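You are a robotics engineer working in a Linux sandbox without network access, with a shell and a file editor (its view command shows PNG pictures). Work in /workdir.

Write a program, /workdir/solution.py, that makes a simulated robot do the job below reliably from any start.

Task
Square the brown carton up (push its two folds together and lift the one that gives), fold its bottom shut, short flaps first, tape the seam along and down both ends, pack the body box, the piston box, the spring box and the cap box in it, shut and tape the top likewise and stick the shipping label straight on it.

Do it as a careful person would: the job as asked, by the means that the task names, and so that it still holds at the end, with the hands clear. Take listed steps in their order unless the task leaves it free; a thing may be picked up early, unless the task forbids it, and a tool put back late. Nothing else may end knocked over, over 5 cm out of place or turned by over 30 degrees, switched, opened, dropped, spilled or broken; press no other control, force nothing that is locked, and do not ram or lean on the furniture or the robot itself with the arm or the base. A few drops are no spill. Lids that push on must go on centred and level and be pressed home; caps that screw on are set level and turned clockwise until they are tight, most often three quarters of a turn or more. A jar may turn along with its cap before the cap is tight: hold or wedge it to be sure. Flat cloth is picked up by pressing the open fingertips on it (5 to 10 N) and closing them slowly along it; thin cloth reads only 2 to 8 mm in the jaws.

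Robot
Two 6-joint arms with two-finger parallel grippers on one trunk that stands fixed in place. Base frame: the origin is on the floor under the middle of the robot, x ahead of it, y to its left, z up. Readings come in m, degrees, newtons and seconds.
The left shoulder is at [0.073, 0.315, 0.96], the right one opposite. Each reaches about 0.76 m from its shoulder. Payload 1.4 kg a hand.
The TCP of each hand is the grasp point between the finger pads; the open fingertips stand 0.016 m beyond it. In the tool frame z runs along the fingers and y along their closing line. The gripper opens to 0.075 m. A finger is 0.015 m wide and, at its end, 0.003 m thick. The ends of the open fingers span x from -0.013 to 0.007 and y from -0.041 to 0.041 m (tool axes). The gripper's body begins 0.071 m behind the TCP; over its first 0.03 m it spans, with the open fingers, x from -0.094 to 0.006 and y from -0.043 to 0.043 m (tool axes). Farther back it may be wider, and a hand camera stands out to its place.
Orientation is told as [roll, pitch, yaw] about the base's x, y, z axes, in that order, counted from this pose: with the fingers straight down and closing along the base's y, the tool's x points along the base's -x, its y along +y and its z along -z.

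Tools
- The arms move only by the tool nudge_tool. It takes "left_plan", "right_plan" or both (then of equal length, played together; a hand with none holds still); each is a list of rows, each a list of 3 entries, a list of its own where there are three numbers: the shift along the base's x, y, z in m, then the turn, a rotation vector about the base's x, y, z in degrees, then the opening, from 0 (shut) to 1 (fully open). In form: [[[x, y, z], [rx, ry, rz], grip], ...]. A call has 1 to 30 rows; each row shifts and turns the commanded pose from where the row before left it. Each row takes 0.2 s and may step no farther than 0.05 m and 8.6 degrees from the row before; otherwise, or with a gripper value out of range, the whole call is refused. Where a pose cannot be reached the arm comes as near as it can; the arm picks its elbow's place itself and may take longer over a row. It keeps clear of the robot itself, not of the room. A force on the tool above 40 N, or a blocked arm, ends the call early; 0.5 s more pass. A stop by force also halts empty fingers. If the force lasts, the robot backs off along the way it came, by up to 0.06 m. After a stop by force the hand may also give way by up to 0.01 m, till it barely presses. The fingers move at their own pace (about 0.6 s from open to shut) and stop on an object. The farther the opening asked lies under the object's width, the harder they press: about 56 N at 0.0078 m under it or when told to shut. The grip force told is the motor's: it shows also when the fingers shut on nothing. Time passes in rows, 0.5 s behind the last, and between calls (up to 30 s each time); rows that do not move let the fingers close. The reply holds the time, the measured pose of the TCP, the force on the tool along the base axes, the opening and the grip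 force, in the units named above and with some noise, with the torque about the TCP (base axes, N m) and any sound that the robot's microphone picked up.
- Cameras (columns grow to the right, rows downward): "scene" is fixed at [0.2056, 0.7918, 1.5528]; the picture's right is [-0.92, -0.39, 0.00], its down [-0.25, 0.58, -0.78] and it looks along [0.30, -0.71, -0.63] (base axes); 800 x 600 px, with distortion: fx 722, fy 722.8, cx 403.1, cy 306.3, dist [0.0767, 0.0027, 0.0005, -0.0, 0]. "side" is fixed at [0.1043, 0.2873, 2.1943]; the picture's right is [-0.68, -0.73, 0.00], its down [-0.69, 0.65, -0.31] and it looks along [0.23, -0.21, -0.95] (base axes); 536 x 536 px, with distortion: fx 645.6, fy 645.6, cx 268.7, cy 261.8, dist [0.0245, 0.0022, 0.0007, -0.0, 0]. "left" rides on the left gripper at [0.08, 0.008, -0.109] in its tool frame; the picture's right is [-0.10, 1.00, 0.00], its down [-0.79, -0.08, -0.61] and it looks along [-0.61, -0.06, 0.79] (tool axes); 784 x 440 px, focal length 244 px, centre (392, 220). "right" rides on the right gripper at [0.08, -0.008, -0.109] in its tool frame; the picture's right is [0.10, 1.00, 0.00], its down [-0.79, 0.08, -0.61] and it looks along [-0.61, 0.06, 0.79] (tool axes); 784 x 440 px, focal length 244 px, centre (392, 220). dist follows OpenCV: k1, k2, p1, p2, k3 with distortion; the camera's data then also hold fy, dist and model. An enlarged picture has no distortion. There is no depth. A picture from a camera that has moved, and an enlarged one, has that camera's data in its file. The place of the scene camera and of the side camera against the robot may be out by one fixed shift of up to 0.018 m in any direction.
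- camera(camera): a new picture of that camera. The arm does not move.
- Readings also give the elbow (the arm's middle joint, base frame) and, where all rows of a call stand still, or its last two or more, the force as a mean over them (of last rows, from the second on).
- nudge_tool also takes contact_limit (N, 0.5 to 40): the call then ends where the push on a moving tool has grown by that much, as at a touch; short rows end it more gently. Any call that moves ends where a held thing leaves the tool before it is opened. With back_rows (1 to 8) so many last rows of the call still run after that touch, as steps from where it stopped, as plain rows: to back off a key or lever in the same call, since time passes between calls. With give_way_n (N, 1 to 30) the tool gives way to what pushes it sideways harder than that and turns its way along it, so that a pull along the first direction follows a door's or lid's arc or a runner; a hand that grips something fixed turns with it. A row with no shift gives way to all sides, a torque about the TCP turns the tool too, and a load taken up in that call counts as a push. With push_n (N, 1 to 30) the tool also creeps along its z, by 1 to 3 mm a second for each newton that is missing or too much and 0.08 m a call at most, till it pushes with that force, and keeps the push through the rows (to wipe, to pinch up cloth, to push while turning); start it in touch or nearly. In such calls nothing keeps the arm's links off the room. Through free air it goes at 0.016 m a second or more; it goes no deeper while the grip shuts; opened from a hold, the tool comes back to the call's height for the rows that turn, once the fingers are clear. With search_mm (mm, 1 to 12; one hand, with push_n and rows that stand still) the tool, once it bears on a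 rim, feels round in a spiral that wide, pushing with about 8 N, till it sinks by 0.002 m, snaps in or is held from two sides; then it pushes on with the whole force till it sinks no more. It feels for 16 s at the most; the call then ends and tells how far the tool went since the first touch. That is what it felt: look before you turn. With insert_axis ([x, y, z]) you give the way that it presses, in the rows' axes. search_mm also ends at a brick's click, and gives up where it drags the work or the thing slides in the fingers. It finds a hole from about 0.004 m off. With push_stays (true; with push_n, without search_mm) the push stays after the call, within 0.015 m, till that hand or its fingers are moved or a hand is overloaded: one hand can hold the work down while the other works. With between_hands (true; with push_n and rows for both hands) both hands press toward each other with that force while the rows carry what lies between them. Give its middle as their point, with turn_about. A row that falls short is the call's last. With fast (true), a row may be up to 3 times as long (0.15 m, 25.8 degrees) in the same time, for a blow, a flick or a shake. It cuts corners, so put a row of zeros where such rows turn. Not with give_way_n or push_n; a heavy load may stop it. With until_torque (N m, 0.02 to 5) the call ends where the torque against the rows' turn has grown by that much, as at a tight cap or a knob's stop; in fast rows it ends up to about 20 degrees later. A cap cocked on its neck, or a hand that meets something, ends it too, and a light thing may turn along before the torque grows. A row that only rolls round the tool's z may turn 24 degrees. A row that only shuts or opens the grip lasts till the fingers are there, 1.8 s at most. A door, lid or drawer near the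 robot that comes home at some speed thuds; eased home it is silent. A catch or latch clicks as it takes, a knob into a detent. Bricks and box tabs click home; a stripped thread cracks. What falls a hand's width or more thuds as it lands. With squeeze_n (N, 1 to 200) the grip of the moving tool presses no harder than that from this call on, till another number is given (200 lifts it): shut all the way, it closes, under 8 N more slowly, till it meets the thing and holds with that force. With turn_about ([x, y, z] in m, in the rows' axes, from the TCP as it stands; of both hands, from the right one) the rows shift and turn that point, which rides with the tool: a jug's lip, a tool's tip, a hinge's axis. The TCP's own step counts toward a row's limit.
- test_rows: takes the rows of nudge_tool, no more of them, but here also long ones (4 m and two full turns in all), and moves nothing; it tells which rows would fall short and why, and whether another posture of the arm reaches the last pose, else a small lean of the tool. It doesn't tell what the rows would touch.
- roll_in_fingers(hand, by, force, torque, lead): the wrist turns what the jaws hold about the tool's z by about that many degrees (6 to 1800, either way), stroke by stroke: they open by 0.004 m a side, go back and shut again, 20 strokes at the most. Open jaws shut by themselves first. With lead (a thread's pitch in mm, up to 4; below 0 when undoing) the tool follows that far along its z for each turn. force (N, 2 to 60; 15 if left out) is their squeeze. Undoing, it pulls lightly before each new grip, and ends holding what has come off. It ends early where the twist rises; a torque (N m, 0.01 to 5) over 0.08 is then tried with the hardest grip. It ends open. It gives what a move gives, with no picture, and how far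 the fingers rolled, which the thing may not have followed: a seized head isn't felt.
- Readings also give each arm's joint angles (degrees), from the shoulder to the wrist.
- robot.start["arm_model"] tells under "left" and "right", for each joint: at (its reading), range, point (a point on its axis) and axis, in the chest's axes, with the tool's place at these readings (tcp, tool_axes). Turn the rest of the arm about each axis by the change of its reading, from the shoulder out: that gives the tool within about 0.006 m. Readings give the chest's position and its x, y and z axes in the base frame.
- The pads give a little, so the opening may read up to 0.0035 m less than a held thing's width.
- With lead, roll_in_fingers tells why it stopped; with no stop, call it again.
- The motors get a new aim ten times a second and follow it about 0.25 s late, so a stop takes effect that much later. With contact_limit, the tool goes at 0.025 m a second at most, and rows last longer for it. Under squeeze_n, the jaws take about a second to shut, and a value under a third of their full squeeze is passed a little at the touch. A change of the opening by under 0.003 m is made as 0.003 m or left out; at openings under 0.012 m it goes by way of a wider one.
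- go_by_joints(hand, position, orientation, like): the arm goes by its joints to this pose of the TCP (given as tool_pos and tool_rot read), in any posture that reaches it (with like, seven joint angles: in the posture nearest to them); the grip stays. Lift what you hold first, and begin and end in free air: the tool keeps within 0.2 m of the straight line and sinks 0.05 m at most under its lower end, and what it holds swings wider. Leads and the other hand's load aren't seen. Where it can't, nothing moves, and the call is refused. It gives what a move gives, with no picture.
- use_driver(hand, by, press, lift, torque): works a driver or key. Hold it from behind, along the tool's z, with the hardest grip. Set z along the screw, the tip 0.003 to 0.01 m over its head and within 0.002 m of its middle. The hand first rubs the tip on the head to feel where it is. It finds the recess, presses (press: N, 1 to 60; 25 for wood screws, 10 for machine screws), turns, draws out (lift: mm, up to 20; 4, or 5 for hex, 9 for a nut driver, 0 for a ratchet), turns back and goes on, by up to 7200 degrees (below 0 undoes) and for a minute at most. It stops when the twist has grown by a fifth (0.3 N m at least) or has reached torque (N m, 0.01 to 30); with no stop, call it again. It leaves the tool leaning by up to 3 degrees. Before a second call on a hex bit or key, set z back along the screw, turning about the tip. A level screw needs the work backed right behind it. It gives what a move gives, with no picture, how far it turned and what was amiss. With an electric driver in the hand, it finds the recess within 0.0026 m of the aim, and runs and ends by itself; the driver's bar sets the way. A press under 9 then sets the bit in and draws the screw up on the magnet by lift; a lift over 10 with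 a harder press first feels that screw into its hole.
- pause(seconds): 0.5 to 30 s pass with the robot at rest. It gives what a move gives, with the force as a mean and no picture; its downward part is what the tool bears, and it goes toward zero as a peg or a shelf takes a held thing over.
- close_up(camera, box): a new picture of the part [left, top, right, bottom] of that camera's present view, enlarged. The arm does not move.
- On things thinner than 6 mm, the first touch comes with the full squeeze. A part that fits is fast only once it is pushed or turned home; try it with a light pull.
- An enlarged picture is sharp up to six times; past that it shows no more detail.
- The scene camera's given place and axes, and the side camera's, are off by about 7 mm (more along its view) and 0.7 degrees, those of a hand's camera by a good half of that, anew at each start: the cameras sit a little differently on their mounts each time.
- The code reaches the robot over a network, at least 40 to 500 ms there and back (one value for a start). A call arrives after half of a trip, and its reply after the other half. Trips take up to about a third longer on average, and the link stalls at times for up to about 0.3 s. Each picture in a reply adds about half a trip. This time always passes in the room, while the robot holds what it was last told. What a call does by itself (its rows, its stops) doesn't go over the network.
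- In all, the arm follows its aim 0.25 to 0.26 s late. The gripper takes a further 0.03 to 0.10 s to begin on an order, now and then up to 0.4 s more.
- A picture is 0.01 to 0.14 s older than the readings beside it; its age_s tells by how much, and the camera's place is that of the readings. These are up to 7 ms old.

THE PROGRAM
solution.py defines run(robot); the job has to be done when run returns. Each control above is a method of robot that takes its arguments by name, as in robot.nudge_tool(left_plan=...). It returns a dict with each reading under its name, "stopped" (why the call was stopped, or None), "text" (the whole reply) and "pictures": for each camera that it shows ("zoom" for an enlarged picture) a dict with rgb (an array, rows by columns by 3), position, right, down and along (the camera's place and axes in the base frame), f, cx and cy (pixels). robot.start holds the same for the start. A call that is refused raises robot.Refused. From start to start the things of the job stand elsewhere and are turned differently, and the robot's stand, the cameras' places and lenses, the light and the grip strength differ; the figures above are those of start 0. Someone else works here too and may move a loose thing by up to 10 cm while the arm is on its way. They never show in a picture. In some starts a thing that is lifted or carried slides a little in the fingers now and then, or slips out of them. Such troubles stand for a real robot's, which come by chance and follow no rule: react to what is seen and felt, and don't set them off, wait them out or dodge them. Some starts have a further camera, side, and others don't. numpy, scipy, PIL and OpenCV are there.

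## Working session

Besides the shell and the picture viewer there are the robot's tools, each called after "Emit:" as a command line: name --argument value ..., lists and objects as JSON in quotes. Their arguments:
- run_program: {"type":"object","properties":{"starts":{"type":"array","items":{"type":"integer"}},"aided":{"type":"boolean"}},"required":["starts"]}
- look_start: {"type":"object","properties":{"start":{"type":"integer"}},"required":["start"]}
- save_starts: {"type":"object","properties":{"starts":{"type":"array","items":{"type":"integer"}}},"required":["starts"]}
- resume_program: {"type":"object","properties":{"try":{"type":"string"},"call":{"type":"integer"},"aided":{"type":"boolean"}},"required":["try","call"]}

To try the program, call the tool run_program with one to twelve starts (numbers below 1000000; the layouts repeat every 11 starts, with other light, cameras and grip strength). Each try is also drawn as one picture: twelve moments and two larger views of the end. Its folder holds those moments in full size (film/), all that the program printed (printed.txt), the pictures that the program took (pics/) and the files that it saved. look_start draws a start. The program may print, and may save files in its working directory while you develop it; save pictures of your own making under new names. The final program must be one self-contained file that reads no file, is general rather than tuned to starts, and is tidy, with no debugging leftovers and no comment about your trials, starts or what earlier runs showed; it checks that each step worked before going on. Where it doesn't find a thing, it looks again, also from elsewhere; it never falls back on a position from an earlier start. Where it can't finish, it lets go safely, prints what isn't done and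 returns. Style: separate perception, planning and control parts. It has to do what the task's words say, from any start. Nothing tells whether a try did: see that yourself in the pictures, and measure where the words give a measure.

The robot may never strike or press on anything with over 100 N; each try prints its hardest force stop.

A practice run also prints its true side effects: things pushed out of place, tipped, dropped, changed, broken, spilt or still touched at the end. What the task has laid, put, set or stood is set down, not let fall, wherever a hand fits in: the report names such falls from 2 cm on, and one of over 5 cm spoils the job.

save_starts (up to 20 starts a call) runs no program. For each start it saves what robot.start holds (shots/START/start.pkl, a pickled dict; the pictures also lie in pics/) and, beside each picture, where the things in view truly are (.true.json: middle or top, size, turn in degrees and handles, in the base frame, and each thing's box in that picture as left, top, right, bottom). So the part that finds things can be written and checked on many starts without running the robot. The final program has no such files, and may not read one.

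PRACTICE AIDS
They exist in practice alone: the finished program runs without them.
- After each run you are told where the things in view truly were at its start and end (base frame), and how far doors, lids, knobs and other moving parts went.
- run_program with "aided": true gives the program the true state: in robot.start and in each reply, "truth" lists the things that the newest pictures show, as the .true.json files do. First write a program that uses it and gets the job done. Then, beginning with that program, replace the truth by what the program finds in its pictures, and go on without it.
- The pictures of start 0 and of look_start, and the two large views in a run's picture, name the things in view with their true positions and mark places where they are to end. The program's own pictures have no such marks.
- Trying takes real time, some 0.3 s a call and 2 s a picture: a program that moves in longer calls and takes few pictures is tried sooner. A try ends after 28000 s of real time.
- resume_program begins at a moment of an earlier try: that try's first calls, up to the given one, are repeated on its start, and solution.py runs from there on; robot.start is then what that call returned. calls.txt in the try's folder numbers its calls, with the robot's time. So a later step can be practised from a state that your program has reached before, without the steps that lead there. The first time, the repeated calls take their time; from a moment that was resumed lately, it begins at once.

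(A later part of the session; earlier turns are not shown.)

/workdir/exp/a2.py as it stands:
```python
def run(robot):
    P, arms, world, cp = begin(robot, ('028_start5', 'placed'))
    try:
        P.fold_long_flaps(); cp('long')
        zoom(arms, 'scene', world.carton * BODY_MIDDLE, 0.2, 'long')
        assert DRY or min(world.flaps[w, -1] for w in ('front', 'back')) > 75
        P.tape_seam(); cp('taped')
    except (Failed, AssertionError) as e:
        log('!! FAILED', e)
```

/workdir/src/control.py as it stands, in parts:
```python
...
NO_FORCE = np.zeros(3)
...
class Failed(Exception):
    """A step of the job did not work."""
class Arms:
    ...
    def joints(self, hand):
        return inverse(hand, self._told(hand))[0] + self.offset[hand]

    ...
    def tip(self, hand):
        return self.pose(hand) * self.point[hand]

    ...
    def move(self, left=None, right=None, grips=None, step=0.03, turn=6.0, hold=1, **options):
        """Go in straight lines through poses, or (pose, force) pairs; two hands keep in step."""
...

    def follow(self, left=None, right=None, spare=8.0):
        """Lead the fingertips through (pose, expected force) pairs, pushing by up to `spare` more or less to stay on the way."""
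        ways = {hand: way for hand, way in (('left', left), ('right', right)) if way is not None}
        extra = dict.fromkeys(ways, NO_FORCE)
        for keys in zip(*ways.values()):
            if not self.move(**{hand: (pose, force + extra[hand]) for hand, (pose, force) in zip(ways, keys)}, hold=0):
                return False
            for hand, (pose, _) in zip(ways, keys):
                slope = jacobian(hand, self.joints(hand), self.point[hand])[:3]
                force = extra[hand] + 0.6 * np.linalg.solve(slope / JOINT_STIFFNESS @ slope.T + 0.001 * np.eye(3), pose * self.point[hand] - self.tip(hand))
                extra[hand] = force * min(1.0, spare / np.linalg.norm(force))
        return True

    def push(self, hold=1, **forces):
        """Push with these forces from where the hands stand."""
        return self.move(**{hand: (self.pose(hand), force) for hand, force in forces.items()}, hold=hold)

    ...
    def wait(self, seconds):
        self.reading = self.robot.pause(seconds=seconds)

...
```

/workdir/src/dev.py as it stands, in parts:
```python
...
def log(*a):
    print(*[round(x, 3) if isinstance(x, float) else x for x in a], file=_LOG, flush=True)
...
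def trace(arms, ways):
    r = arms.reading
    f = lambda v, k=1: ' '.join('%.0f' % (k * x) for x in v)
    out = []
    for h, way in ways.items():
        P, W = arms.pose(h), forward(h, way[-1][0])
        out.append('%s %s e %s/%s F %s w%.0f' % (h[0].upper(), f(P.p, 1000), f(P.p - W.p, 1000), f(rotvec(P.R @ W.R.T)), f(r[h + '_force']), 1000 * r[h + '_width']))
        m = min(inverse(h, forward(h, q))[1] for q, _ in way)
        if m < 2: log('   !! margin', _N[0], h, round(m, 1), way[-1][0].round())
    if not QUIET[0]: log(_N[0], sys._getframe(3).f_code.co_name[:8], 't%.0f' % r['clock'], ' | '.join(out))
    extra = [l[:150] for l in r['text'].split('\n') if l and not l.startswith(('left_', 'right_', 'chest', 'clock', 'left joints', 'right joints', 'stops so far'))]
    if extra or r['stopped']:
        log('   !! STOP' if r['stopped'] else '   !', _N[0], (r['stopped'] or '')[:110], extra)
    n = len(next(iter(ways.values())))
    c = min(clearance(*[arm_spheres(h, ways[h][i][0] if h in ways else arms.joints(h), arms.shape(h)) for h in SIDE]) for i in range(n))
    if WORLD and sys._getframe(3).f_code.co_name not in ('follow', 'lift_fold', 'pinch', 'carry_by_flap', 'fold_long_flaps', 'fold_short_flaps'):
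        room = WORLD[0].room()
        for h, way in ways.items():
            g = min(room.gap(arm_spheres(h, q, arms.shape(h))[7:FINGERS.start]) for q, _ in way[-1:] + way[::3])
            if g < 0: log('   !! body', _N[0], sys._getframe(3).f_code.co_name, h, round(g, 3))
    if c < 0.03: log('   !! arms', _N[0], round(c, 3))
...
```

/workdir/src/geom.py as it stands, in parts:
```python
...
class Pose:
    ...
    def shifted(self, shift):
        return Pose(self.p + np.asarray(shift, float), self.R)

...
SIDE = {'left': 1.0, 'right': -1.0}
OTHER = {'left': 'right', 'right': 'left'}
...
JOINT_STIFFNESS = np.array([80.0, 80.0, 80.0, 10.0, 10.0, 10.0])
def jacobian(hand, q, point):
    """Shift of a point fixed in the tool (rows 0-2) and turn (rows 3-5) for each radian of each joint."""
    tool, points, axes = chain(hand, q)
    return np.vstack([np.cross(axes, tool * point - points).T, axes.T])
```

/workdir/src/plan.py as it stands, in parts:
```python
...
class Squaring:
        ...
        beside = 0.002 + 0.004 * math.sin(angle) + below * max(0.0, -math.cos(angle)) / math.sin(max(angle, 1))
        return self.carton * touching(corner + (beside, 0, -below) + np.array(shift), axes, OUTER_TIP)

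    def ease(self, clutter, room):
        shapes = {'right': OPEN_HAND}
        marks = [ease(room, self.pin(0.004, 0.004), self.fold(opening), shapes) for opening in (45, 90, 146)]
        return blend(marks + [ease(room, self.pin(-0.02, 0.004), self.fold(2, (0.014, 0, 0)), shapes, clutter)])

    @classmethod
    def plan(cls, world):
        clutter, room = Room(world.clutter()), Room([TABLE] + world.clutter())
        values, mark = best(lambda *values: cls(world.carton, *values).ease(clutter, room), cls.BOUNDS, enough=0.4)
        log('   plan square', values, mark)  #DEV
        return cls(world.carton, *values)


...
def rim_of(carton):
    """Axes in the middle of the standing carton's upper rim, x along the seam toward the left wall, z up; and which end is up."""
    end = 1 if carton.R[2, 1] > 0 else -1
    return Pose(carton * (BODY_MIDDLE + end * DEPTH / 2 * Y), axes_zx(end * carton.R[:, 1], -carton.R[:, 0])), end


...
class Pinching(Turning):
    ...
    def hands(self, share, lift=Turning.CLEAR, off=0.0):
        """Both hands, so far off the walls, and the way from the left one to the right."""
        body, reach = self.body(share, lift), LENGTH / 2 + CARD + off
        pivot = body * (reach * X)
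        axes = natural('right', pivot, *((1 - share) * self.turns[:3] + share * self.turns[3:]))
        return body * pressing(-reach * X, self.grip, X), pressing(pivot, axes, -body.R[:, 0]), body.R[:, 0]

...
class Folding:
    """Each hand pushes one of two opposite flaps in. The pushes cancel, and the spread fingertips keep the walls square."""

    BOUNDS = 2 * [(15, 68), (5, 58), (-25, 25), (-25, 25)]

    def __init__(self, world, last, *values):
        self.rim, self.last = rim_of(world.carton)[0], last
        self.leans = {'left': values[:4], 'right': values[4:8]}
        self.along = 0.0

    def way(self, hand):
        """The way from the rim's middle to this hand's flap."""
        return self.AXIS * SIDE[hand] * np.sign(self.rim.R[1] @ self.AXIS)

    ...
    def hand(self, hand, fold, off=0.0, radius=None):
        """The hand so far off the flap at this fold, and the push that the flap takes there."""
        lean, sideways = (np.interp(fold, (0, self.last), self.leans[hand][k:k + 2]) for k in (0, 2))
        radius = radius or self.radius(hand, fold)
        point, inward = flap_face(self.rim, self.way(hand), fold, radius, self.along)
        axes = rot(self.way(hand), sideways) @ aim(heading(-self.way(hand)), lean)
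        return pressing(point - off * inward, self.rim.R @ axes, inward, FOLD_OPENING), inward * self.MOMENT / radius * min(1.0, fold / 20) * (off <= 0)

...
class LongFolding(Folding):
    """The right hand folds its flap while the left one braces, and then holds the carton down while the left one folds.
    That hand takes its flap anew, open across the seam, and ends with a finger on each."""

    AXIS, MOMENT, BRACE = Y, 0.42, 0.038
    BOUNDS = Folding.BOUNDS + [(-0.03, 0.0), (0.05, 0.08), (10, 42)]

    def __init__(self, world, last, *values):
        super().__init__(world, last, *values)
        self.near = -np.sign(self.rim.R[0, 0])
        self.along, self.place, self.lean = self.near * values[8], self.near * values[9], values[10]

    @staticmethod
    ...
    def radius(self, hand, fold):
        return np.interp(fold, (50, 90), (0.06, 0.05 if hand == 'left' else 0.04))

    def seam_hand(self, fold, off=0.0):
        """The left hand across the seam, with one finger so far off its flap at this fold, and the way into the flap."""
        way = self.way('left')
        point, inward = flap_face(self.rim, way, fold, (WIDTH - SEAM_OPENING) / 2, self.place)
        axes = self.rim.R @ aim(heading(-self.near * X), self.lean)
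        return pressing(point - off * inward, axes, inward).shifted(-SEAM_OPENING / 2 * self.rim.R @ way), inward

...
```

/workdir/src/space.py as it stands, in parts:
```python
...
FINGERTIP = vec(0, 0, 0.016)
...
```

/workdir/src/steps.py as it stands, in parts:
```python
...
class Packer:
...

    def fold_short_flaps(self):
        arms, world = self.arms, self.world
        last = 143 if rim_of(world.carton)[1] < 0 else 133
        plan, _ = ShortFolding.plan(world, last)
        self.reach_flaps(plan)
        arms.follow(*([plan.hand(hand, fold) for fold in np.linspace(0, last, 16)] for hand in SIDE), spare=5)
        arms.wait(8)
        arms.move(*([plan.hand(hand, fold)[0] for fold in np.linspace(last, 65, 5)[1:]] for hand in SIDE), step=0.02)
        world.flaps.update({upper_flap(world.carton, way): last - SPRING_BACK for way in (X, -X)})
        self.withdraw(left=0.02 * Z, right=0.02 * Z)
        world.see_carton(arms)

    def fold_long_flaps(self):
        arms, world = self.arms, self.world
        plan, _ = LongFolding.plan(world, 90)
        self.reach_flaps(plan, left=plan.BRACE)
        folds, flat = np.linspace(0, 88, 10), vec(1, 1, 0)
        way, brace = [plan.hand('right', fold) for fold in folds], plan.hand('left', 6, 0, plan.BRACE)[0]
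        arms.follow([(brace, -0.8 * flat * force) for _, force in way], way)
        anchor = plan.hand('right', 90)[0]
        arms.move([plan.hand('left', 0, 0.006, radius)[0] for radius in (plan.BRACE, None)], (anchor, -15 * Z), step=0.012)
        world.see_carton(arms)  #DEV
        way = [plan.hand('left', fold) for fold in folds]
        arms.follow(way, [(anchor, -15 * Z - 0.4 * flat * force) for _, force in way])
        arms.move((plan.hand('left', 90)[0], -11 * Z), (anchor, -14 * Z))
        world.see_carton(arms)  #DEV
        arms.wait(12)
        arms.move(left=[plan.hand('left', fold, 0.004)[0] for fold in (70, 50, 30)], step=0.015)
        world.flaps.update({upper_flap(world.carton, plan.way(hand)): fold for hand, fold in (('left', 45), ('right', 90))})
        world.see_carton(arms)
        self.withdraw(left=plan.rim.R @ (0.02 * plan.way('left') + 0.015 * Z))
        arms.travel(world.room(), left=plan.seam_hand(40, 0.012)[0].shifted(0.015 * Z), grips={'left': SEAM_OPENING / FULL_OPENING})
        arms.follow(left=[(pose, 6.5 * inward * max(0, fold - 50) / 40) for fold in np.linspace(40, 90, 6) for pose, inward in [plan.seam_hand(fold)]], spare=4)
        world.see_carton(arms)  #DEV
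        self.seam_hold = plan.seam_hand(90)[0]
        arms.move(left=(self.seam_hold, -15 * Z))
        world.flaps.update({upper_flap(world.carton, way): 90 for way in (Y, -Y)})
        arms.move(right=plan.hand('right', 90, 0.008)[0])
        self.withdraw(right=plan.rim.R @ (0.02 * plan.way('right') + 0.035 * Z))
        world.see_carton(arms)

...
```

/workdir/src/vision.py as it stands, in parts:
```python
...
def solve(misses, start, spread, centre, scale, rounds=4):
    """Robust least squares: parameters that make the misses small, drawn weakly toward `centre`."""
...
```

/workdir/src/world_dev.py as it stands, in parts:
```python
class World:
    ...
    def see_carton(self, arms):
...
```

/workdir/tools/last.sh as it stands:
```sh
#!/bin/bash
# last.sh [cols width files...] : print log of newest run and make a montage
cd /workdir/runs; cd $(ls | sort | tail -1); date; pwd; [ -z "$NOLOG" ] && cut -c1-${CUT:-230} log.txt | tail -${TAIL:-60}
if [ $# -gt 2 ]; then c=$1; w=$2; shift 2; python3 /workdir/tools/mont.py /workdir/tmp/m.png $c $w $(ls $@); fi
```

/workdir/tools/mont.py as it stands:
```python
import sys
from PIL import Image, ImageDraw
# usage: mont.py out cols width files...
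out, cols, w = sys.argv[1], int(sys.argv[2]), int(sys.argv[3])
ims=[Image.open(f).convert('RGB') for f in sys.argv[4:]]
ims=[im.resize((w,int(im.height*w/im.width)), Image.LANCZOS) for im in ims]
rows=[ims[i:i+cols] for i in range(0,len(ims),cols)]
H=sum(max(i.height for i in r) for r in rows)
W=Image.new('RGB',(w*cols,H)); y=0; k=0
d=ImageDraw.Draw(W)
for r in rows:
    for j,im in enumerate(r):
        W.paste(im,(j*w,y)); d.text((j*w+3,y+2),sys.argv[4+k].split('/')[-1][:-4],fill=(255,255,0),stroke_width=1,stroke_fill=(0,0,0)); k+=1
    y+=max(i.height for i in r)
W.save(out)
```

Emit:
resume_program --try "028_start5" --call 147 --aided true

```text
start 5: the program ran to its end; ended at 339 s after 47 calls; force stops 0; side effects: carton left bottom is still touched; carton back bottom is still touched; carton front bottom is still touched; picture: runs/031_start5/film.png
truly, at the start (base frame, m): brown carton middle [0.545, 0.173, 0.742], turned -88.0 degrees; body box middle [0.437, 0.437, 0.762], turned -88.0 degrees; brown carton inside top [0.503, 0.172, 0.818], turned -88.0 degrees; piston box middle [0.437, 0.349, 0.762], turned -93.0 degrees; spring box middle [0.559, 0.437, 0.762], turned -91.0 degrees; cap box middle [0.559, 0.349, 0.762], turned -87.0 degrees; shipping label middle [0.433, -0.351, 0.815], turned -106.0 degrees; brown carton back bottom flap middle [0.464, 0.021, 0.751], turned to 0.0 degrees (shut 90.0, open 0.0); brown carton right bottom flap middle [0.468, -0.009, 0.744], turned to -0.0 degrees (shut 90.0, open 0.0); brown carton front bottom flap middle [0.459, 0.171, 0.742], turned to 0.0 degrees (shut 90.0, open 0.0); brown carton left bottom flap middle [0.462, 0.201, 0.748], turned to 0.0 degrees (shut 90.0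, open 0.0); brown carton back wall middle [0.55, 0.023, 0.751], turned to 178.0 degrees (shut 90.0, open 0.0); brown carton left wall middle [0.544, 0.203, 0.748], turned to 2.0 degrees (shut 90.0, open 0.0); red tape gun middle [0.538, -0.175, 0.769], turned -2.0 degrees; grey goods tray middle [0.498, 0.393, 0.745], turned -90.0 degrees; brown carton back top flap middle [0.636, 0.026, 0.751], turned to 0.0 degrees (shut 90.0, open 0.0)
truly, at the end (base frame, m): brown carton middle [0.469, -0.033, 0.864], turned -11.0 degrees; body box middle [0.437, 0.437, 0.762], turned -88.0 degrees; brown carton inside top [0.484, 0.042, 0.906], turned -11.0 degrees; piston box middle [0.437, 0.349, 0.762], turned -93.0 degrees; spring box middle [0.559, 0.437, 0.762], turned -91.0 degrees; cap box middle [0.559, 0.349, 0.762], turned -87.0 degrees; shipping label middle [0.433, -0.351, 0.815], turned -106.0 degrees; brown carton left bottom flap middle [0.415, 0.056, 0.896], turned to 109.0 degrees (shut 90.0, open 0.0); brown carton front bottom flap middle [0.471, -0.023, 0.949], turned to 16.2 degrees (shut 90.0, open 0.0); brown carton left wall middle [0.379, 0.063, 0.864], turned to 90.0 degrees (shut 90.0, open 0.0); brown carton back bottom flap middle [0.493, 0.089, 0.936], turned to 51.4 degrees (shut 90.0, open 0.0); brown carton left top flap middle [0.379, 0.063, 0.781], turned to -0.0 degrees (shut 90.0, open 0.0); brown carton back wall middle [0.499, 0.118, 0.864], turned to 90.0 degrees (shut 90.0, open 0.0); brown carton right bottom flap middle [0.552, 0.029, 0.91], turned to 87.0 degrees (shut 90.0, open 0.0); brown carton right wall middle [0.589, 0.022, 0.864], turned to 90.0 degrees (shut 90.0, open 0.0); brown carton back top flap middle [0.499, 0.118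, 0.778], turned to -0.2 degrees (shut 90.0, open 0.0)
truly, parts that move: brown carton back bottom flap turns from 90 (shut) to 0 (open) degrees: 0 at the start, -1.4 to 89.3 on the way, 51.4 at the end; brown carton right bottom flap turns from 90 (shut) to 0 (open) degrees: -0 at the start, -0 to 102.4 on the way, 87 at the end; brown carton front bottom flap turns from 90 (shut) to 0 (open) degrees: 0 at the start, -1.5 to 44.5 on the way, 16.2 at the end; brown carton left bottom flap turns from 90 (shut) to 0 (open) degrees: 0 at the start, 0 to 109 on the way, 109 at the end; brown carton back wall turns from 90 (shut) to 0 (open) degrees: 178 at the start, 89.5 to 178 on the way, 90 at the end; brown carton left wall turns from 90 (shut) to 0 (open) degrees: 2 at the start, 2 to 90.5 on the way, 90 at the end; brown carton back top flap turns from 90 (shut) to 0 (open) degrees: 0 at the start, -0.2 to 4.2 on the way, -0.2 at the end; brown carton right wall turns from 90 (shut) to 0 (open) degrees: 87.4 at the start, 87.4 to 90.5 on the way, 90 at the end
```

```bash
cd /workdir && TAIL=60 CUT=150 tools/last.sh 3 520 pics/*side.png long.png
```

```text
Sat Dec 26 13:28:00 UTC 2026
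/workdir/runs/031_start5
   plan fold [ 41.57  57.75 -21.29 -14.52  25.14  58.    -0.43 -17.08  -0.03   0.08  42.  ] 0.09
148 approach t283 L 543 105 955 e -1 -1 -2/0 -0 -0 F -2 0 -1 w60 | R 455 -121 981 e -2 -2 -3/-0 1 0 F -0 0 -1 w60
149 reach_fl t284 L 535 89 952 e -1 2 -5/0 1 0 F 2 -0 1 w60 | R 463 -104 980 e -1 -3 -3/-0 0 -0 F 0 -1 -0 w60
150 settle t285 L 534 88 953 e -2 1 -4/0 1 0 F 0 -0 -0 w60 | R 465 -101 984 e 1 -0 -0/-0 -0 -0 F 0 -1 -0 w60
151 settle t286 L 537 87 962 e 1 0 5/0 -0 0 F -2 0 -0 w60
152 settle t287 L 538 87 961 e 2 -0 4/-0 -1 0 F 1 -0 0 w60
153 follow t288 L 536 75 964 e 3 -2 7/-0 -1 0 F -4 1 -2 w60 | R 467 -95 984 e 1 -1 0/-0 0 -0 F -2 -3 -1 w60
154 follow t288 L 535 73 961 e 1 -4 3/-0 -1 0 F 1 3 1 w60 | R 471 -81 983 e 0 4 -0/0 -0 1 F -2 -2 0 w60
155 follow t290 L 532 73 961 e -2 -4 3/-0 -0 -0 F -1 5 -1 w60 | R 474 -73 979 e 1 4 -1/0 0 1 F -0 -6 3 w60
156 follow t290 L 532 74 960 e -1 -3 3/0 -0 -0 F 1 6 1 w60 | R 475 -72 974 e -2 -3 -2/-1 1 0 F -2 -5 2 w60
157 follow t291 L 534 77 959 e 1 1 1/1 -0 0 F -1 6 1 w60 | R 475 -70 963 e -4 -9 -8/-3 2 -0 F 1 -5 3 w60
158 follow t292 L 539 85 957 e 6 9 -1/2 -1 1 F 0 6 0 w60 | R 480 -60 959 e -4 -10 -12/-3 2 -1 F -2 -7 3 w60
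159 follow t293 L 539 86 956 e 6 9 -1/2 -1 1 F 2 6 1 w60 | R 484 -56 957 e -3 -11 -8/-3 2 -1 F -2 -6 4 w60
160 follow t293 L 539 86 955 e 6 10 -3/2 -1 1 F 2 6 2 w60 | R 486 -54 955 e -1 -9 -1/-2 1 -2 F -2 -7 6 w60
161 follow t294 L 539 87 955 e 6 10 -3/2 -1 1 F 2 6 2 w60 | R 487 -52 952 e 1 -5 4/-2 0 -1 F -2 -7 10 w60
162 follow t295 L 539 87 955 e 5 10 -3/2 -1 1 F 0 6 1 w60 | R 488 -53 949 e 2 -2 8/-1 -1 -1 F -2 -7 11 w60
163 fold_lon t297 L 541 93 983 e 5 8 4/2 -1 1 F -1 0 1 w60 | R 488 -62 934 e 2 -11 -5/-3 -1 -2 F -2 -4 13 w60
   carton [ 0.466 -0.052  0.863] x [ 0.95 -0.32 -0.  ] y [-0.  0. -1.] open 89 kb=6 fb=33 lb=86 rb=84 kt=4 ft=-5 n 10 fit 0.0016
165 follow t298 L 542 92 982 e 9 13 3/2 -2 2 F 3 1 0 w60 | R 482 -71 917 e -3 -20 -22/-5 3 -3 F 1 -5 9 w60
166 follow t299 L 538 79 986 e 6 7 7/1 -2 1 F -0 7 1 w60 | R 477 -72 911 e -9 -21 -28/-6 5 -4 F 1 -7 8 w60
167 follow t300 L 525 56 975 e -4 -7 -3/0 0 -1 F -0 6 0 w60 | R 476 -71 911 e -9 -20 -28/-5 5 -3 F -1 -8 5 w60
168 follow t301 L 525 56 973 e -2 1 -3/2 -0 -0 F 0 7 2 w60 | R 474 -66 913 e -11 -15 -27/-5 5 -2 F -2 -7 1 w60
169 follow t302 L 524 52 968 e 1 6 -5/3 -0 0 F 4 7 3 w60 | R 474 -66 912 e -12 -15 -27/-5 5 -2 F -4 -8 2 w60
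170 follow t303 L 510 28 962 e -6 -6 -12/2 2 -1 F 4 3 4 w60 | R 474 -65 912 e -12 -14 -27/-5 5 -2 F -2 -6 2 w60
171 follow t304 L 500 15 961 e -14 -14 -6/-1 3 -2 F 0 0 3 w60 | R 472 -57 913 e -14 -6 -27/-4 4 -1 F -3 -2 1 w60
172 follow t304 L 502 16 954 e -12 -9 -5/0 2 -1 F 1 -0 4 w60 | R 476 -53 915 e -10 -2 -25/-3 3 -1 F 1 -1 -0 w60
173 follow t305 L 509 26 945 e -4 2 -4/1 1 0 F -2 -2 4 w60 | R 477 -55 915 e -9 -4 -24/-3 3 -1 F 1 0 -1 w60
174 follow t306 L 511 30 933 e -2 7 -7/3 1 1 F -4 -1 3 w60 | R 477 -56 915 e -8 -5 -25/-3 3 -1 F 0 1 0 w60
175 fold_lon t308 L 509 33 910 e -4 9 -28/5 3 1 F 1 -2 6 w59 | R 457 -75 879 e -28 -24 -60/-9 10 -3 F -1 -1 0 w60
   carton [ 0.476 -0.002  0.864] x [ 0.93 -0.37  0.  ] y [ 0. -0. -1.] open 90 kb=88 fb=21 lb=90 rb=101 kt=4 n 10 fit 0.0018
178 fold_lon t323 L 528 56 982 e 0 -1 4/0 -0 0 F 2 -0 -1 w60
   carton [ 0.476 -0.001  0.864] x [ 0.93 -0.38 -0.  ] y [-0. -0. -1.] open 90 kb=52 fb=21 lb=87 rb=87 kt=4 n 9 fit 0.0015
180 withdraw t324 L 532 77 994 e 0 -1 2/0 -0 0 F 2 1 1 w60
181 fold_lon t329 L 410 69 1003 e -0 1 3/-0 -0 0 F 2 -0 1 w28
182 follow t330 L 407 60 977 e -0 1 -0/-0 -0 0 F 0 -0 2 w28
183 follow t331 L 402 53 968 e -2 1 -3/0 0 0 F -0 0 1 w28
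184 follow t332 L 395 45 954 e -7 -1 -8/0 1 -0 F 0 0 1 w28
185 follow t332 L 390 43 941 e -9 2 -12/1 2 -1 F 1 1 1 w28
186 follow t333 L 390 43 931 e -8 6 -12/2 2 0 F -0 1 2 w28
187 follow t334 L 394 40 927 e -2 7 -5/1 1 1 F -1 0 4 w28
   carton [ 0.47  -0.031  0.864] x [ 0.98 -0.19 -0.  ] y [-0. -0. -1.] open 90 kb=52 fb=16 lb=97 rb=87 kt=4 n 10 fit 0.0020
189 fold_lon t336 L 389 39 918 e -7 5 -14/1 2 1 F -0 2 15 w27
190 fold_lon t338 R 484 -51 948 e -2 -0 1/-0 1 0 F -1 0 -0 w60
191 withdraw t339 R 480 -68 983 e 2 1 1/0 -0 0 F 0 0 -1 w60
   carton [ 0.469 -0.033  0.864] x [ 0.98 -0.19  0.  ] y [ 0. -0. -1.] open 90 kb=51 fb=16 lb=109 rb=87 kt=4 ft=3 n 10 fit 0.0021
== checkpoint long call 192
!! FAILED 
```

```bash
cd /workdir && ls runs/031_start5/film runs/031_start5/pics && python3 - <<'EOF'
import cv2,glob,numpy as np
fs=sorted(glob.glob('/workdir/runs/031_start5/pics/*side.png'))
ims=[cv2.resize(cv2.imread(f)[170:330,200:400],None,fx=3,fy=3,interpolation=cv2.INTER_CUBIC) for f in fs[:2]]
cv2.imwrite('/workdir/tmp/m.png',np.hstack(ims))
EOF
```

```text
runs/031_start5/film:
00_272s.png
01_287s.png
02_287s.png
03_303s.png
04_303s.png
05_320s.png
06_320s.png
07_338s.png
08_338s.png
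09_339s.png
10_339s.png
11_339s.png

runs/031_start5/pics:
181_side.json
181_side.png
199_side.json
199_side.png
212_side.json
212_side.png
216_side.json
216_side.png
225_side.json
225_side.png
230_side.json
230_side.png
231_scene.json
231_scene.png
232_zoom.json
232_zoom.png
```

View /workdir/tmp/m.png

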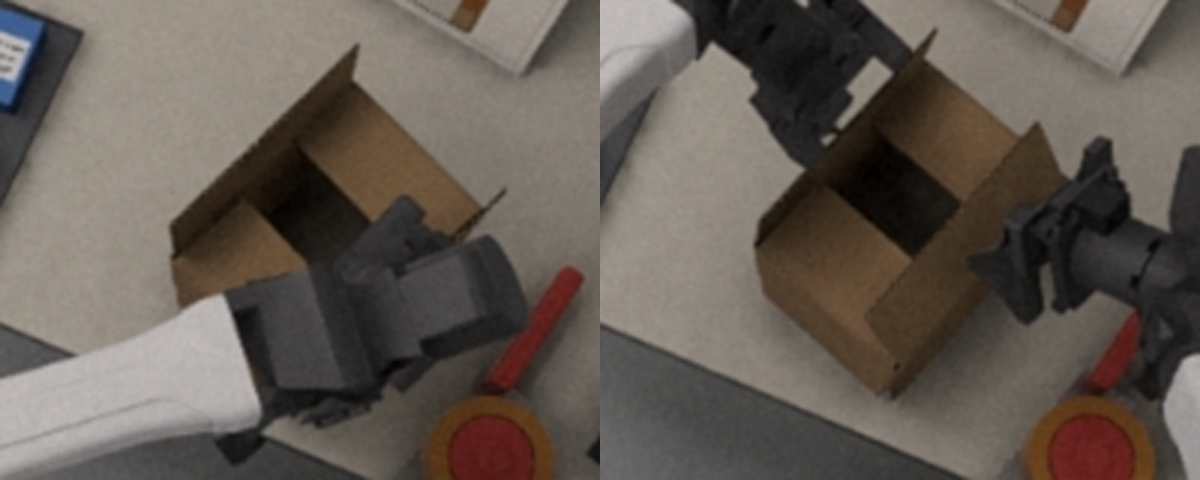

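```bash
cd /workdir
python3 - <<'EOF'
p='/workdir/src/control.py'; s=open(p).read()
a=s.index("    def follow("); b=s.index("    def push(")
s=s[:a]+'''    def steer(self, keys, extra, spare):
        """Go to each hand's (pose, expected force), pushing with `extra` besides, and correct that by the miss, up to `spare`."""
        if not self.move(**{hand: (pose, force + extra.get(hand, NO_FORCE)) for hand, (pose, force) in keys.items()}, hold=0):
            raise Failed('an arm was stopped')
        for hand, (pose, _) in keys.items():
            slope = jacobian(hand, self.joints(hand), self.point[hand])[:3]
            give = slope / JOINT_STIFFNESS @ slope.T + 0.001 * np.eye(3)
            force = extra.get(hand, NO_FORCE) + 0.7 * np.linalg.solve(give, pose * self.point[hand] - self.tip(hand))
            extra[hand] = force * spare / max(spare, np.linalg.norm(force))

'''+s[b:]
open(p,'w').write(s)

p='/workdir/src/plan.py'; s=open(p).read()
s=s.replace('''    @classmethod
    def plan(cls, world, last):
        stages = cls.stages(last)''','''    def fold_at(self, hand, tip):
        """The fold of the flap when the hand's fingertips are here."""
        folds = np.arange(-10, self.last + 10, 2)
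        return folds[np.argmin([np.linalg.norm(self.hand(hand, fold)[0] * FINGERTIP - tip) for fold in folds])]

    @classmethod
    def plan(cls, world, last):
        stages = cls.stages(last)''')
s=s.replace("min(1.0, fold / 20) * (off <= 0)","np.clip(fold / 20, 0, 1)")
s=s.replace("AXIS, MOMENT, BRACE = Y, 0.42, 0.038","AXIS, MOMENT, BRACE = Y, 0.42, 0.032")
s=s.replace("BOUNDS = 2 * [(15, 68), (5, 58), (-25, 25), (-25, 25)]","BOUNDS = 2 * [(40, 68), (5, 58), (-25, 25), (-25, 25)]")
s=s.replace("return np.interp(fold, (50, 90), (0.06, 0.05 if hand == 'left' else 0.04))","return np.interp(fold, (60, 90), (0.06, 0.052 if hand == 'left' else 0.045))")
open(p,'w').write(s)

p='/workdir/src/steps.py'; s=open(p).read()
s=s.replace('''    def fold_short_flaps(self):''','''    def bend(self, plan, hands, steady=None):
        """Fold the flaps of these hands, always aiming a little beyond where they have got to.
        `steady` holds the pose and the force of a hand that stays, and the share of the push that it takes."""
        arms = self.arms
        fold, shift, extra, axis = -6, np.zeros(3), {}, plan.rim.R @ plan.AXIS
        for _ in range(24):
            keys = {hand: (pose.shifted(shift), force) for hand in hands for pose, force in [plan.hand(hand, min(fold + 13, plan.last))]}
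            if steady:
                hand, (pose, force, share) = hands[0], steady
                keys[OTHER[hand]] = pose, force - share * axis * (axis @ (keys[hand][1] + extra.get(hand, NO_FORCE)))
            arms.steer(keys, extra, 6.0)
            if steady:
                shift = axis * (axis @ (arms.tip(OTHER[hand]) - pose * FINGERTIP))
            fold = np.mean([plan.fold_at(hand, arms.tip(hand) - shift) for hand in hands])
            log('        fold', fold, 'shift', round(1000 * (shift @ axis)), 'extra', *[e.round(1) for e in extra.values()])  #DEV
            if fold > plan.last - 5:
                return
        raise Failed('a flap does not fold')

    def fold_short_flaps(self):''')
s=s.replace("arms.follow(*([plan.hand(hand, fold) for fold in np.linspace(0, last, 16)] for hand in SIDE), spare=5)","self.bend(plan, list(SIDE))")
a=s.index("        folds, flat = np.linspace(0, 88, 10)"); b=s.index("        arms.wait(12)")
s=s[:a]+'''        self.bend(plan, ['right'], (plan.hand('left', 8, 0, plan.BRACE)[0], NO_FORCE, 0.85))
        arms.move(arms.pose('left').shifted(0.008 * plan.rim.R @ plan.way('left')), (arms.pose('right'), -14 * Z), step=0.012)
        world.see_carton(arms)
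        plan.rim = rim_of(world.carton)[0]
        arms.move(plan.hand('left', 0, 0.006)[0], step=0.012)
        self.bend(plan, ['left'], (arms.pose('right'), -14 * Z, 0.4))
        arms.push(left=-11 * Z, right=-14 * Z)
        world.see_carton(arms)
        plan.rim = rim_of(world.carton)[0]
'''+s[b:]
s=s.replace("        arms.follow(left=[(pose, 6.5 * inward * max(0, fold - 50) / 40) for fold in np.linspace(40, 90, 6) for pose, inward in [plan.seam_hand(fold)]], spare=4)\n",
'''        extra = {}
        for fold in np.linspace(40, 90, 6):
            pose, inward = plan.seam_hand(fold)
            arms.steer({'left': (pose, 6.0 * inward * max(0, fold - 52) / 38)}, extra, 4.0)
''')
open(p,'w').write(s)
EOF
sed -i "s/not in ('follow', /not in ('steer', /" src/dev.py
tools/mk.sh exp/a2.py && time python3 tools/dry.py 5 && grep plan tmp/dry/log.txt
```

```text
   !! body 162 push left -0.026
   !! body 162 push right -0.011
start 5 calls 83 t 103
   plan fold [ 40.    57.53 -20.89 -16.53  46.57  58.     0.67 -17.27  -0.03   0.08  40.78] -0.053
   plan tape [  9.27  12.59  57.47   0.07  80.   -43.29 -67.24] 0.338
real	0m17.396s
user	0m17.505s
sys	0m0.061s
```

Emit:
resume_program --try "028_start5" --call 147 --aided true

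```text
start 5: the program ran to its end; ended at 338 s after 43 calls; force stops 0; side effects: carton back is still touched; carton left bottom is still touched; carton back bottom is still touched; picture: runs/032_start5/film.png
truly, at the start (base frame, m): brown carton middle [0.545, 0.173, 0.742], turned -88.0 degrees; body box middle [0.437, 0.437, 0.762], turned -88.0 degrees; brown carton inside top [0.503, 0.172, 0.818], turned -88.0 degrees; piston box middle [0.437, 0.349, 0.762], turned -93.0 degrees; spring box middle [0.559, 0.437, 0.762], turned -91.0 degrees; cap box middle [0.559, 0.349, 0.762], turned -87.0 degrees; shipping label middle [0.433, -0.351, 0.815], turned -106.0 degrees; brown carton back bottom flap middle [0.464, 0.021, 0.751], turned to 0.0 degrees (shut 90.0, open 0.0); brown carton right bottom flap middle [0.468, -0.009, 0.744], turned to -0.0 degrees (shut 90.0, open 0.0); brown carton front bottom flap middle [0.459, 0.171, 0.742], turned to 0.0 degrees (shut 90.0, open 0.0); brown carton left bottom flap middle [0.462, 0.201, 0.748], turned to 0.0 degrees (shut 90.0, open 0.0); brown carton back wall middle [0.55, 0.023, 0.751], turned to 178.0 degrees (shut 90.0, open 0.0); brown carton left wall middle [0.544, 0.203, 0.748], turned to 2.0 degrees (shut 90.0, open 0.0); red tape gun middle [0.538, -0.175, 0.769], turned -2.0 degrees; grey goods tray middle [0.498, 0.393, 0.745], turned -90.0 degrees; brown carton back top flap middle [0.636, 0.026, 0.751], turned to 0.0 degrees (shut 90.0, open 0.0)
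truly, at the end (base frame, m): brown carton middle [0.408, -0.19, 0.86], turned -25.0 degrees; body box middle [0.437, 0.437, 0.762], turned -88.0 degrees; brown carton inside top [0.44, -0.121, 0.904], turned -25.0 degrees; piston box middle [0.437, 0.349, 0.762], turned -93.0 degrees; spring box middle [0.559, 0.437, 0.762], turned -91.0 degrees; cap box middle [0.559, 0.349, 0.762], turned -87.0 degrees; shipping label middle [0.433, -0.351, 0.815], turned -106.0 degrees; brown carton front bottom flap middle [0.42, -0.164, 0.932], turned to 52.6 degrees (shut 90.0, open 0.0); brown carton left bottom flap middle [0.365, -0.084, 0.879], turned to 135.4 degrees (shut 90.0, open 0.0); brown carton left wall middle [0.34, -0.074, 0.862], turned to 92.3 degrees (shut 90.0, open 0.0); brown carton right bottom flap middle [0.498, -0.15, 0.907], turned to 88.7 degrees (shut 90.0, open 0.0); brown carton back bottom flap middle [0.465, -0.052, 0.95], turned to 3.4 degrees (shut 90.0, open 0.0); brown carton back wall middle [0.467, -0.048, 0.864], turned to 87.7 degrees (shut 90.0, open 0.0); brown carton right wall middle [0.534, -0.164, 0.862], turned to 92.3 degrees (shut 90.0, open 0.0); brown carton left top flap middle [0.341, -0.072, 0.779], turned to 0.0 degrees (shut 90.0, open 0.0); brown carton back top flap middle [0.469, -0.043, 0.778], turned to -5.0 degrees (shut 90.0, open 0.0)
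truly, parts that move: brown carton back bottom flap turns from 90 (shut) to 0 (open) degrees: 0 at the start, -1.4 to 9.9 on the way, 3.4 at the end; brown carton right bottom flap turns from 90 (shut) to 0 (open) degrees: -0 at the start, -0 to 117.7 on the way, 88.7 at the end; brown carton front bottom flap turns from 90 (shut) to 0 (open) degrees: 0 at the start, -1.5 to 90.4 on the way, 52.6 at the end; brown carton left bottom flap turns from 90 (shut) to 0 (open) degrees: 0 at the start, 0 to 135.4 on the way, 135.4 at the end; brown carton back wall turns from 90 (shut) to 0 (open) degrees: 178 at the start, 87.7 to 178 on the way, 87.7 at the end; brown carton left wall turns from 90 (shut) to 0 (open) degrees: 2 at the start, 2 to 92.3 on the way, 92.3 at the end; brown carton back top flap turns from 90 (shut) to 0 (open) degrees: 0 at the start, -5 to 2.8 on the way, -5 at the end; brown carton right wall turns from 90 (shut) to 0 (open) degrees: 87.4 at the start, 87.4 to 92.3 on the way, 92.3 at the end
```

```bash
cd /workdir && TAIL=80 CUT=150 tools/last.sh | grep -v "!! body"
```

```text
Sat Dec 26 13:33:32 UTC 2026
/workdir/runs/032_start5
   plan fold [ 40.    57.53 -20.89 -16.53  46.57  58.     0.67 -17.27  -0.03   0.08  40.78] -0.053
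148 approach t284 L 544 106 949 e -2 2 -3/0 0 0 F -2 0 -1 w60 | R 457 -125 976 e -1 -1 -2/0 0 -0 F 0 0 -0 w60
149 reach_fl t286 L 537 87 946 e -2 2 -6/0 1 0 F 2 -0 1 w60 | R 464 -109 975 e -2 -4 -3/-0 1 0 F 0 -1 -0 w60
150 settle t286 L 539 86 952 e 1 1 0/-0 -0 0 F 3 -1 1 w60 | R 466 -105 977 e 1 -0 -1/0 0 -0 F -1 -1 -0 w60
151 steer t287 L 534 72 958 e -2 -3 6/-1 -0 -1 F -2 3 0 w60 | R 472 -88 978 e 1 3 -1/1 -1 0 F -3 -4 -0 w60
        fold 14.0 shift 4 extra [-0.2 -0.5  0.3] [ 0.3  0.1 -0.7]
152 steer t288 L 535 71 957 e -1 -5 5/-1 -1 -1 F 0 5 1 w60 | R 472 -79 963 e -4 -3 -10/-1 1 -0 F -4 -6 1 w60
        fold 26.0 shift 5 extra [-0.2 -0.5  1.4] [ 0.5  0.4 -1.2]
153 steer t289 L 539 80 950 e 3 5 -2/1 -1 0 F -1 5 -0 w60 | R 478 -72 962 e -3 -8 -11/-2 2 -1 F -3 -7 2 w60
        fold 26.0 shift -6 extra [-0.1  0.2  2.4] [ 0.2 -0.1 -1. ]
154 steer t290 L 539 81 950 e 3 5 -2/1 -1 1 F -0 7 0 w60 | R 486 -61 969 e 1 -7 -5/-1 1 -1 F -4 -6 1 w60
        fold 34.0 shift -6 extra [-0.1  1.   2.6] [-0.  -0.5 -0.9]
155 steer t291 L 539 80 950 e 3 5 -2/1 -0 1 F 1 7 -1 w60 | R 490 -55 963 e 1 -9 -10/-2 1 -2 F -6 -8 1 w60
        fold 38.0 shift -6 extra [-0.3  1.8  3.5] [-0.3 -1.  -0.7]
156 steer t291 L 537 80 950 e 1 5 -2/1 0 1 F -1 7 0 w60 | R 490 -52 961 e 0 -9 -10/-2 1 -2 F -2 -9 1 w60
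        fold 52.0 shift -5 extra [-0.4  2.6  4.3] [-0.4 -1.5 -0.6]
157 steer t292 L 537 80 951 e 1 5 -1/1 -0 1 F 1 8 1 w60 | R 493 -48 957 e 0 -9 -3/-2 1 -2 F -3 -8 5 w60
        fold 70.0 shift -5 extra [-0.2  4.   4.1] [-0.5 -2.  -0.6]
158 steer t293 L 539 80 951 e 3 4 -1/1 -0 1 F 3 6 1 w60 | R 495 -43 947 e 3 -3 2/-1 -0 -1 F -1 -7 6 w60
        fold 82.0 shift -5 extra [-0.3  4.5  3.8] [-0.7 -2.4 -0.6]
159 steer t294 L 532 66 954 e -4 -10 2/-1 0 -1 F -0 3 1 w60 | R 494 -37 942 e 2 6 3/1 -1 1 F -0 -2 4 w60
        fold 80.0 shift 11 extra [-0.7  3.4  3.9] [-0.4 -1.4 -0.6]
160 steer t294 L 527 58 956 e -9 -18 4/-3 1 -2 F 0 1 -0 w60 | R 480 -42 937 e -6 15 -2/1 -0 2 F 2 1 4 w60
        fold 96.0 shift 20 extra [-0.8  0.6  4.9] [ 0.3  0.5 -0.6]
161 fold_lon t296 L 528 65 956 e -2 -0 0/0 0 0 F -2 1 -0 w60 | R 479 -43 927 e -1 -1 -10/-1 -0 0 F -2 -1 14 w60
   carton [ 0.454 -0.086  0.86 ] x [ 0.95 -0.31 -0.  ] y [ 0.01  0.02 -1.  ] open 88 kb=3 fb=90 lb=90 rb=90 ft=16 n 10 fit 0.0019
163 fold_lon t298 L 532 72 983 e -1 -0 3/-0 -0 0 F 1 -0 1 w60
164 steer t298 L 529 60 984 e -1 -0 4/-0 -0 0 F -2 4 -0 w60 | R 479 -40 926 e 1 3 -1/-0 -1 1 F -3 -3 17 w59
        fold 10.0 shift -3 extra [ 0.3 -0.2 -0.5] [-0.2 -0.6  0.3]
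165 steer t300 L 517 42 967 e -12 -7 -11/0 3 -1 F 0 4 1 w60 | R 485 -40 924 e 7 3 -3/-1 -3 0 F -1 -0 13 w60
        fold 38.0 shift -5 extra [1.  1.  0.8] [-1.3 -1.7  1.2]
166 steer t301 L 519 43 948 e 0 20 -25/5 2 2 F -2 8 1 w60 | R 485 -42 923 e 7 1 -4/-1 -3 0 F -1 -2 14 w60
        fold 36.0 shift -3 extra [ 0.6 -0.5  3.2] [-2.4 -2.4  2.1]
167 steer t302 L 525 40 952 e 7 17 -21/4 1 2 F 4 6 2 w60 | R 484 -41 923 e 5 2 -4/-1 -3 1 F -1 -1 14 w60
        fold 38.0 shift -3 extra [-0.4 -1.6  5.3] [-3.2 -3.3  2.9]
168 steer t302 L 513 18 964 e -5 -4 -9/-1 2 -1 F -1 3 -0 w60 | R 478 -46 915 e -1 -3 -12/-2 -0 0 F 1 -1 8 w60
        fold 56.0 shift 4 extra [-0.2 -0.7  6. ] [-3.2 -3.1  4. ]
169 steer t303 L 505 -0 954 e -8 -6 -4/-0 1 -1 F 2 3 1 w60 | R 473 -51 907 e -6 -8 -20/-4 2 -1 F -0 0 9 w60
        fold 74.0 shift 10 extra [0.3 0.1 6. ] [-2.6 -2.3  4.9]
170 steer t304 L 509 4 930 e -2 6 -10/3 1 1 F 1 1 1 w60 | R 473 -51 907 e -5 -8 -20/-4 1 -1 F 1 0 8 w60
   !! arms 170 0.027
        fold 98.0 shift 10 extra [ 0.3 -0.2  6. ] [-2.  -1.6  5.4]
171 push t306 L 485 30 869 e -24 26 -62/11 8 2 F 1 0 -0 w60 | R 475 -51 902 e 2 -0 -5/-2 -2 1 F -3 0 17 w59
   !! arms 171 0.029
   carton [ 0.429 -0.145  0.86 ] x [ 0.95 -0.31  0.  ] y [ 0.01  0.02 -1.  ] open 87 fb=90 lb=90 rb=107 ft=17 n 10 fit 0.0024
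174 fold_lon t321 L 500 -15 979 e -2 -0 1/-0 0 -0 F 0 -0 0 w60
   !! arms 174 -0.005
   carton [ 0.425 -0.172  0.859] x [ 0.96 -0.29  0.  ] y [ 0.01  0.03 -1.  ] open 87 fb=90 lb=91 rb=117 ft=17 n 10 fit 0.0028
176 withdraw t323 L 506 3 993 e -2 -1 -0/0 -0 -0 F -1 -1 -0 w60
   !! arms 176 0.029
177 fold_lon t328 L 380 -12 999 e -2 1 -0/-0 -0 -0 F 0 0 1 w28
178 steer t329 L 379 -18 976 e -0 3 0/0 -0 0 F 0 1 1 w28
179 steer t330 L 379 -20 965 e 2 9 -4/2 -0 1 F -0 2 1 w28
180 steer t330 L 378 -23 962 e 3 12 1/2 -1 1 F 1 3 3 w28
181 steer t331 L 378 -24 951 e 5 16 0/3 -1 2 F 2 6 6 w28
182 steer t332 L 377 -25 941 e 5 18 -0/3 -1 2 F 2 7 6 w28
183 steer t333 L 375 -24 929 e 4 23 -1/5 -1 2 F 1 8 11 w28
   carton [ 0.426 -0.174  0.859] x [ 0.96 -0.28 -0.  ] y [ 0.01  0.03 -1.  ] open 87 kb=4 fb=90 lb=92 rb=118 kt=-3 ft=17 rt=2 n 10 fit 0.0028
185 fold_lon t335 L 374 -23 927 e 3 24 -4/5 -0 2 F 1 4 17 w28
186 fold_lon t337 R 471 -116 950 e 1 4 6/1 -1 1 F 0 1 0 w60
187 withdraw t338 R 464 -139 980 e 1 2 1/0 -1 0 F 1 -0 -2 w60
   carton [ 0.407 -0.19   0.859] x [ 0.91 -0.42 -0.  ] y [ 0.01  0.03 -1.  ] open 92 kb=3 fb=53 lb=135 rb=89 kt=-5 ft=17 rt=2 n 10 fit 0.0026
== checkpoint long call 188
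!! FAILED 
```

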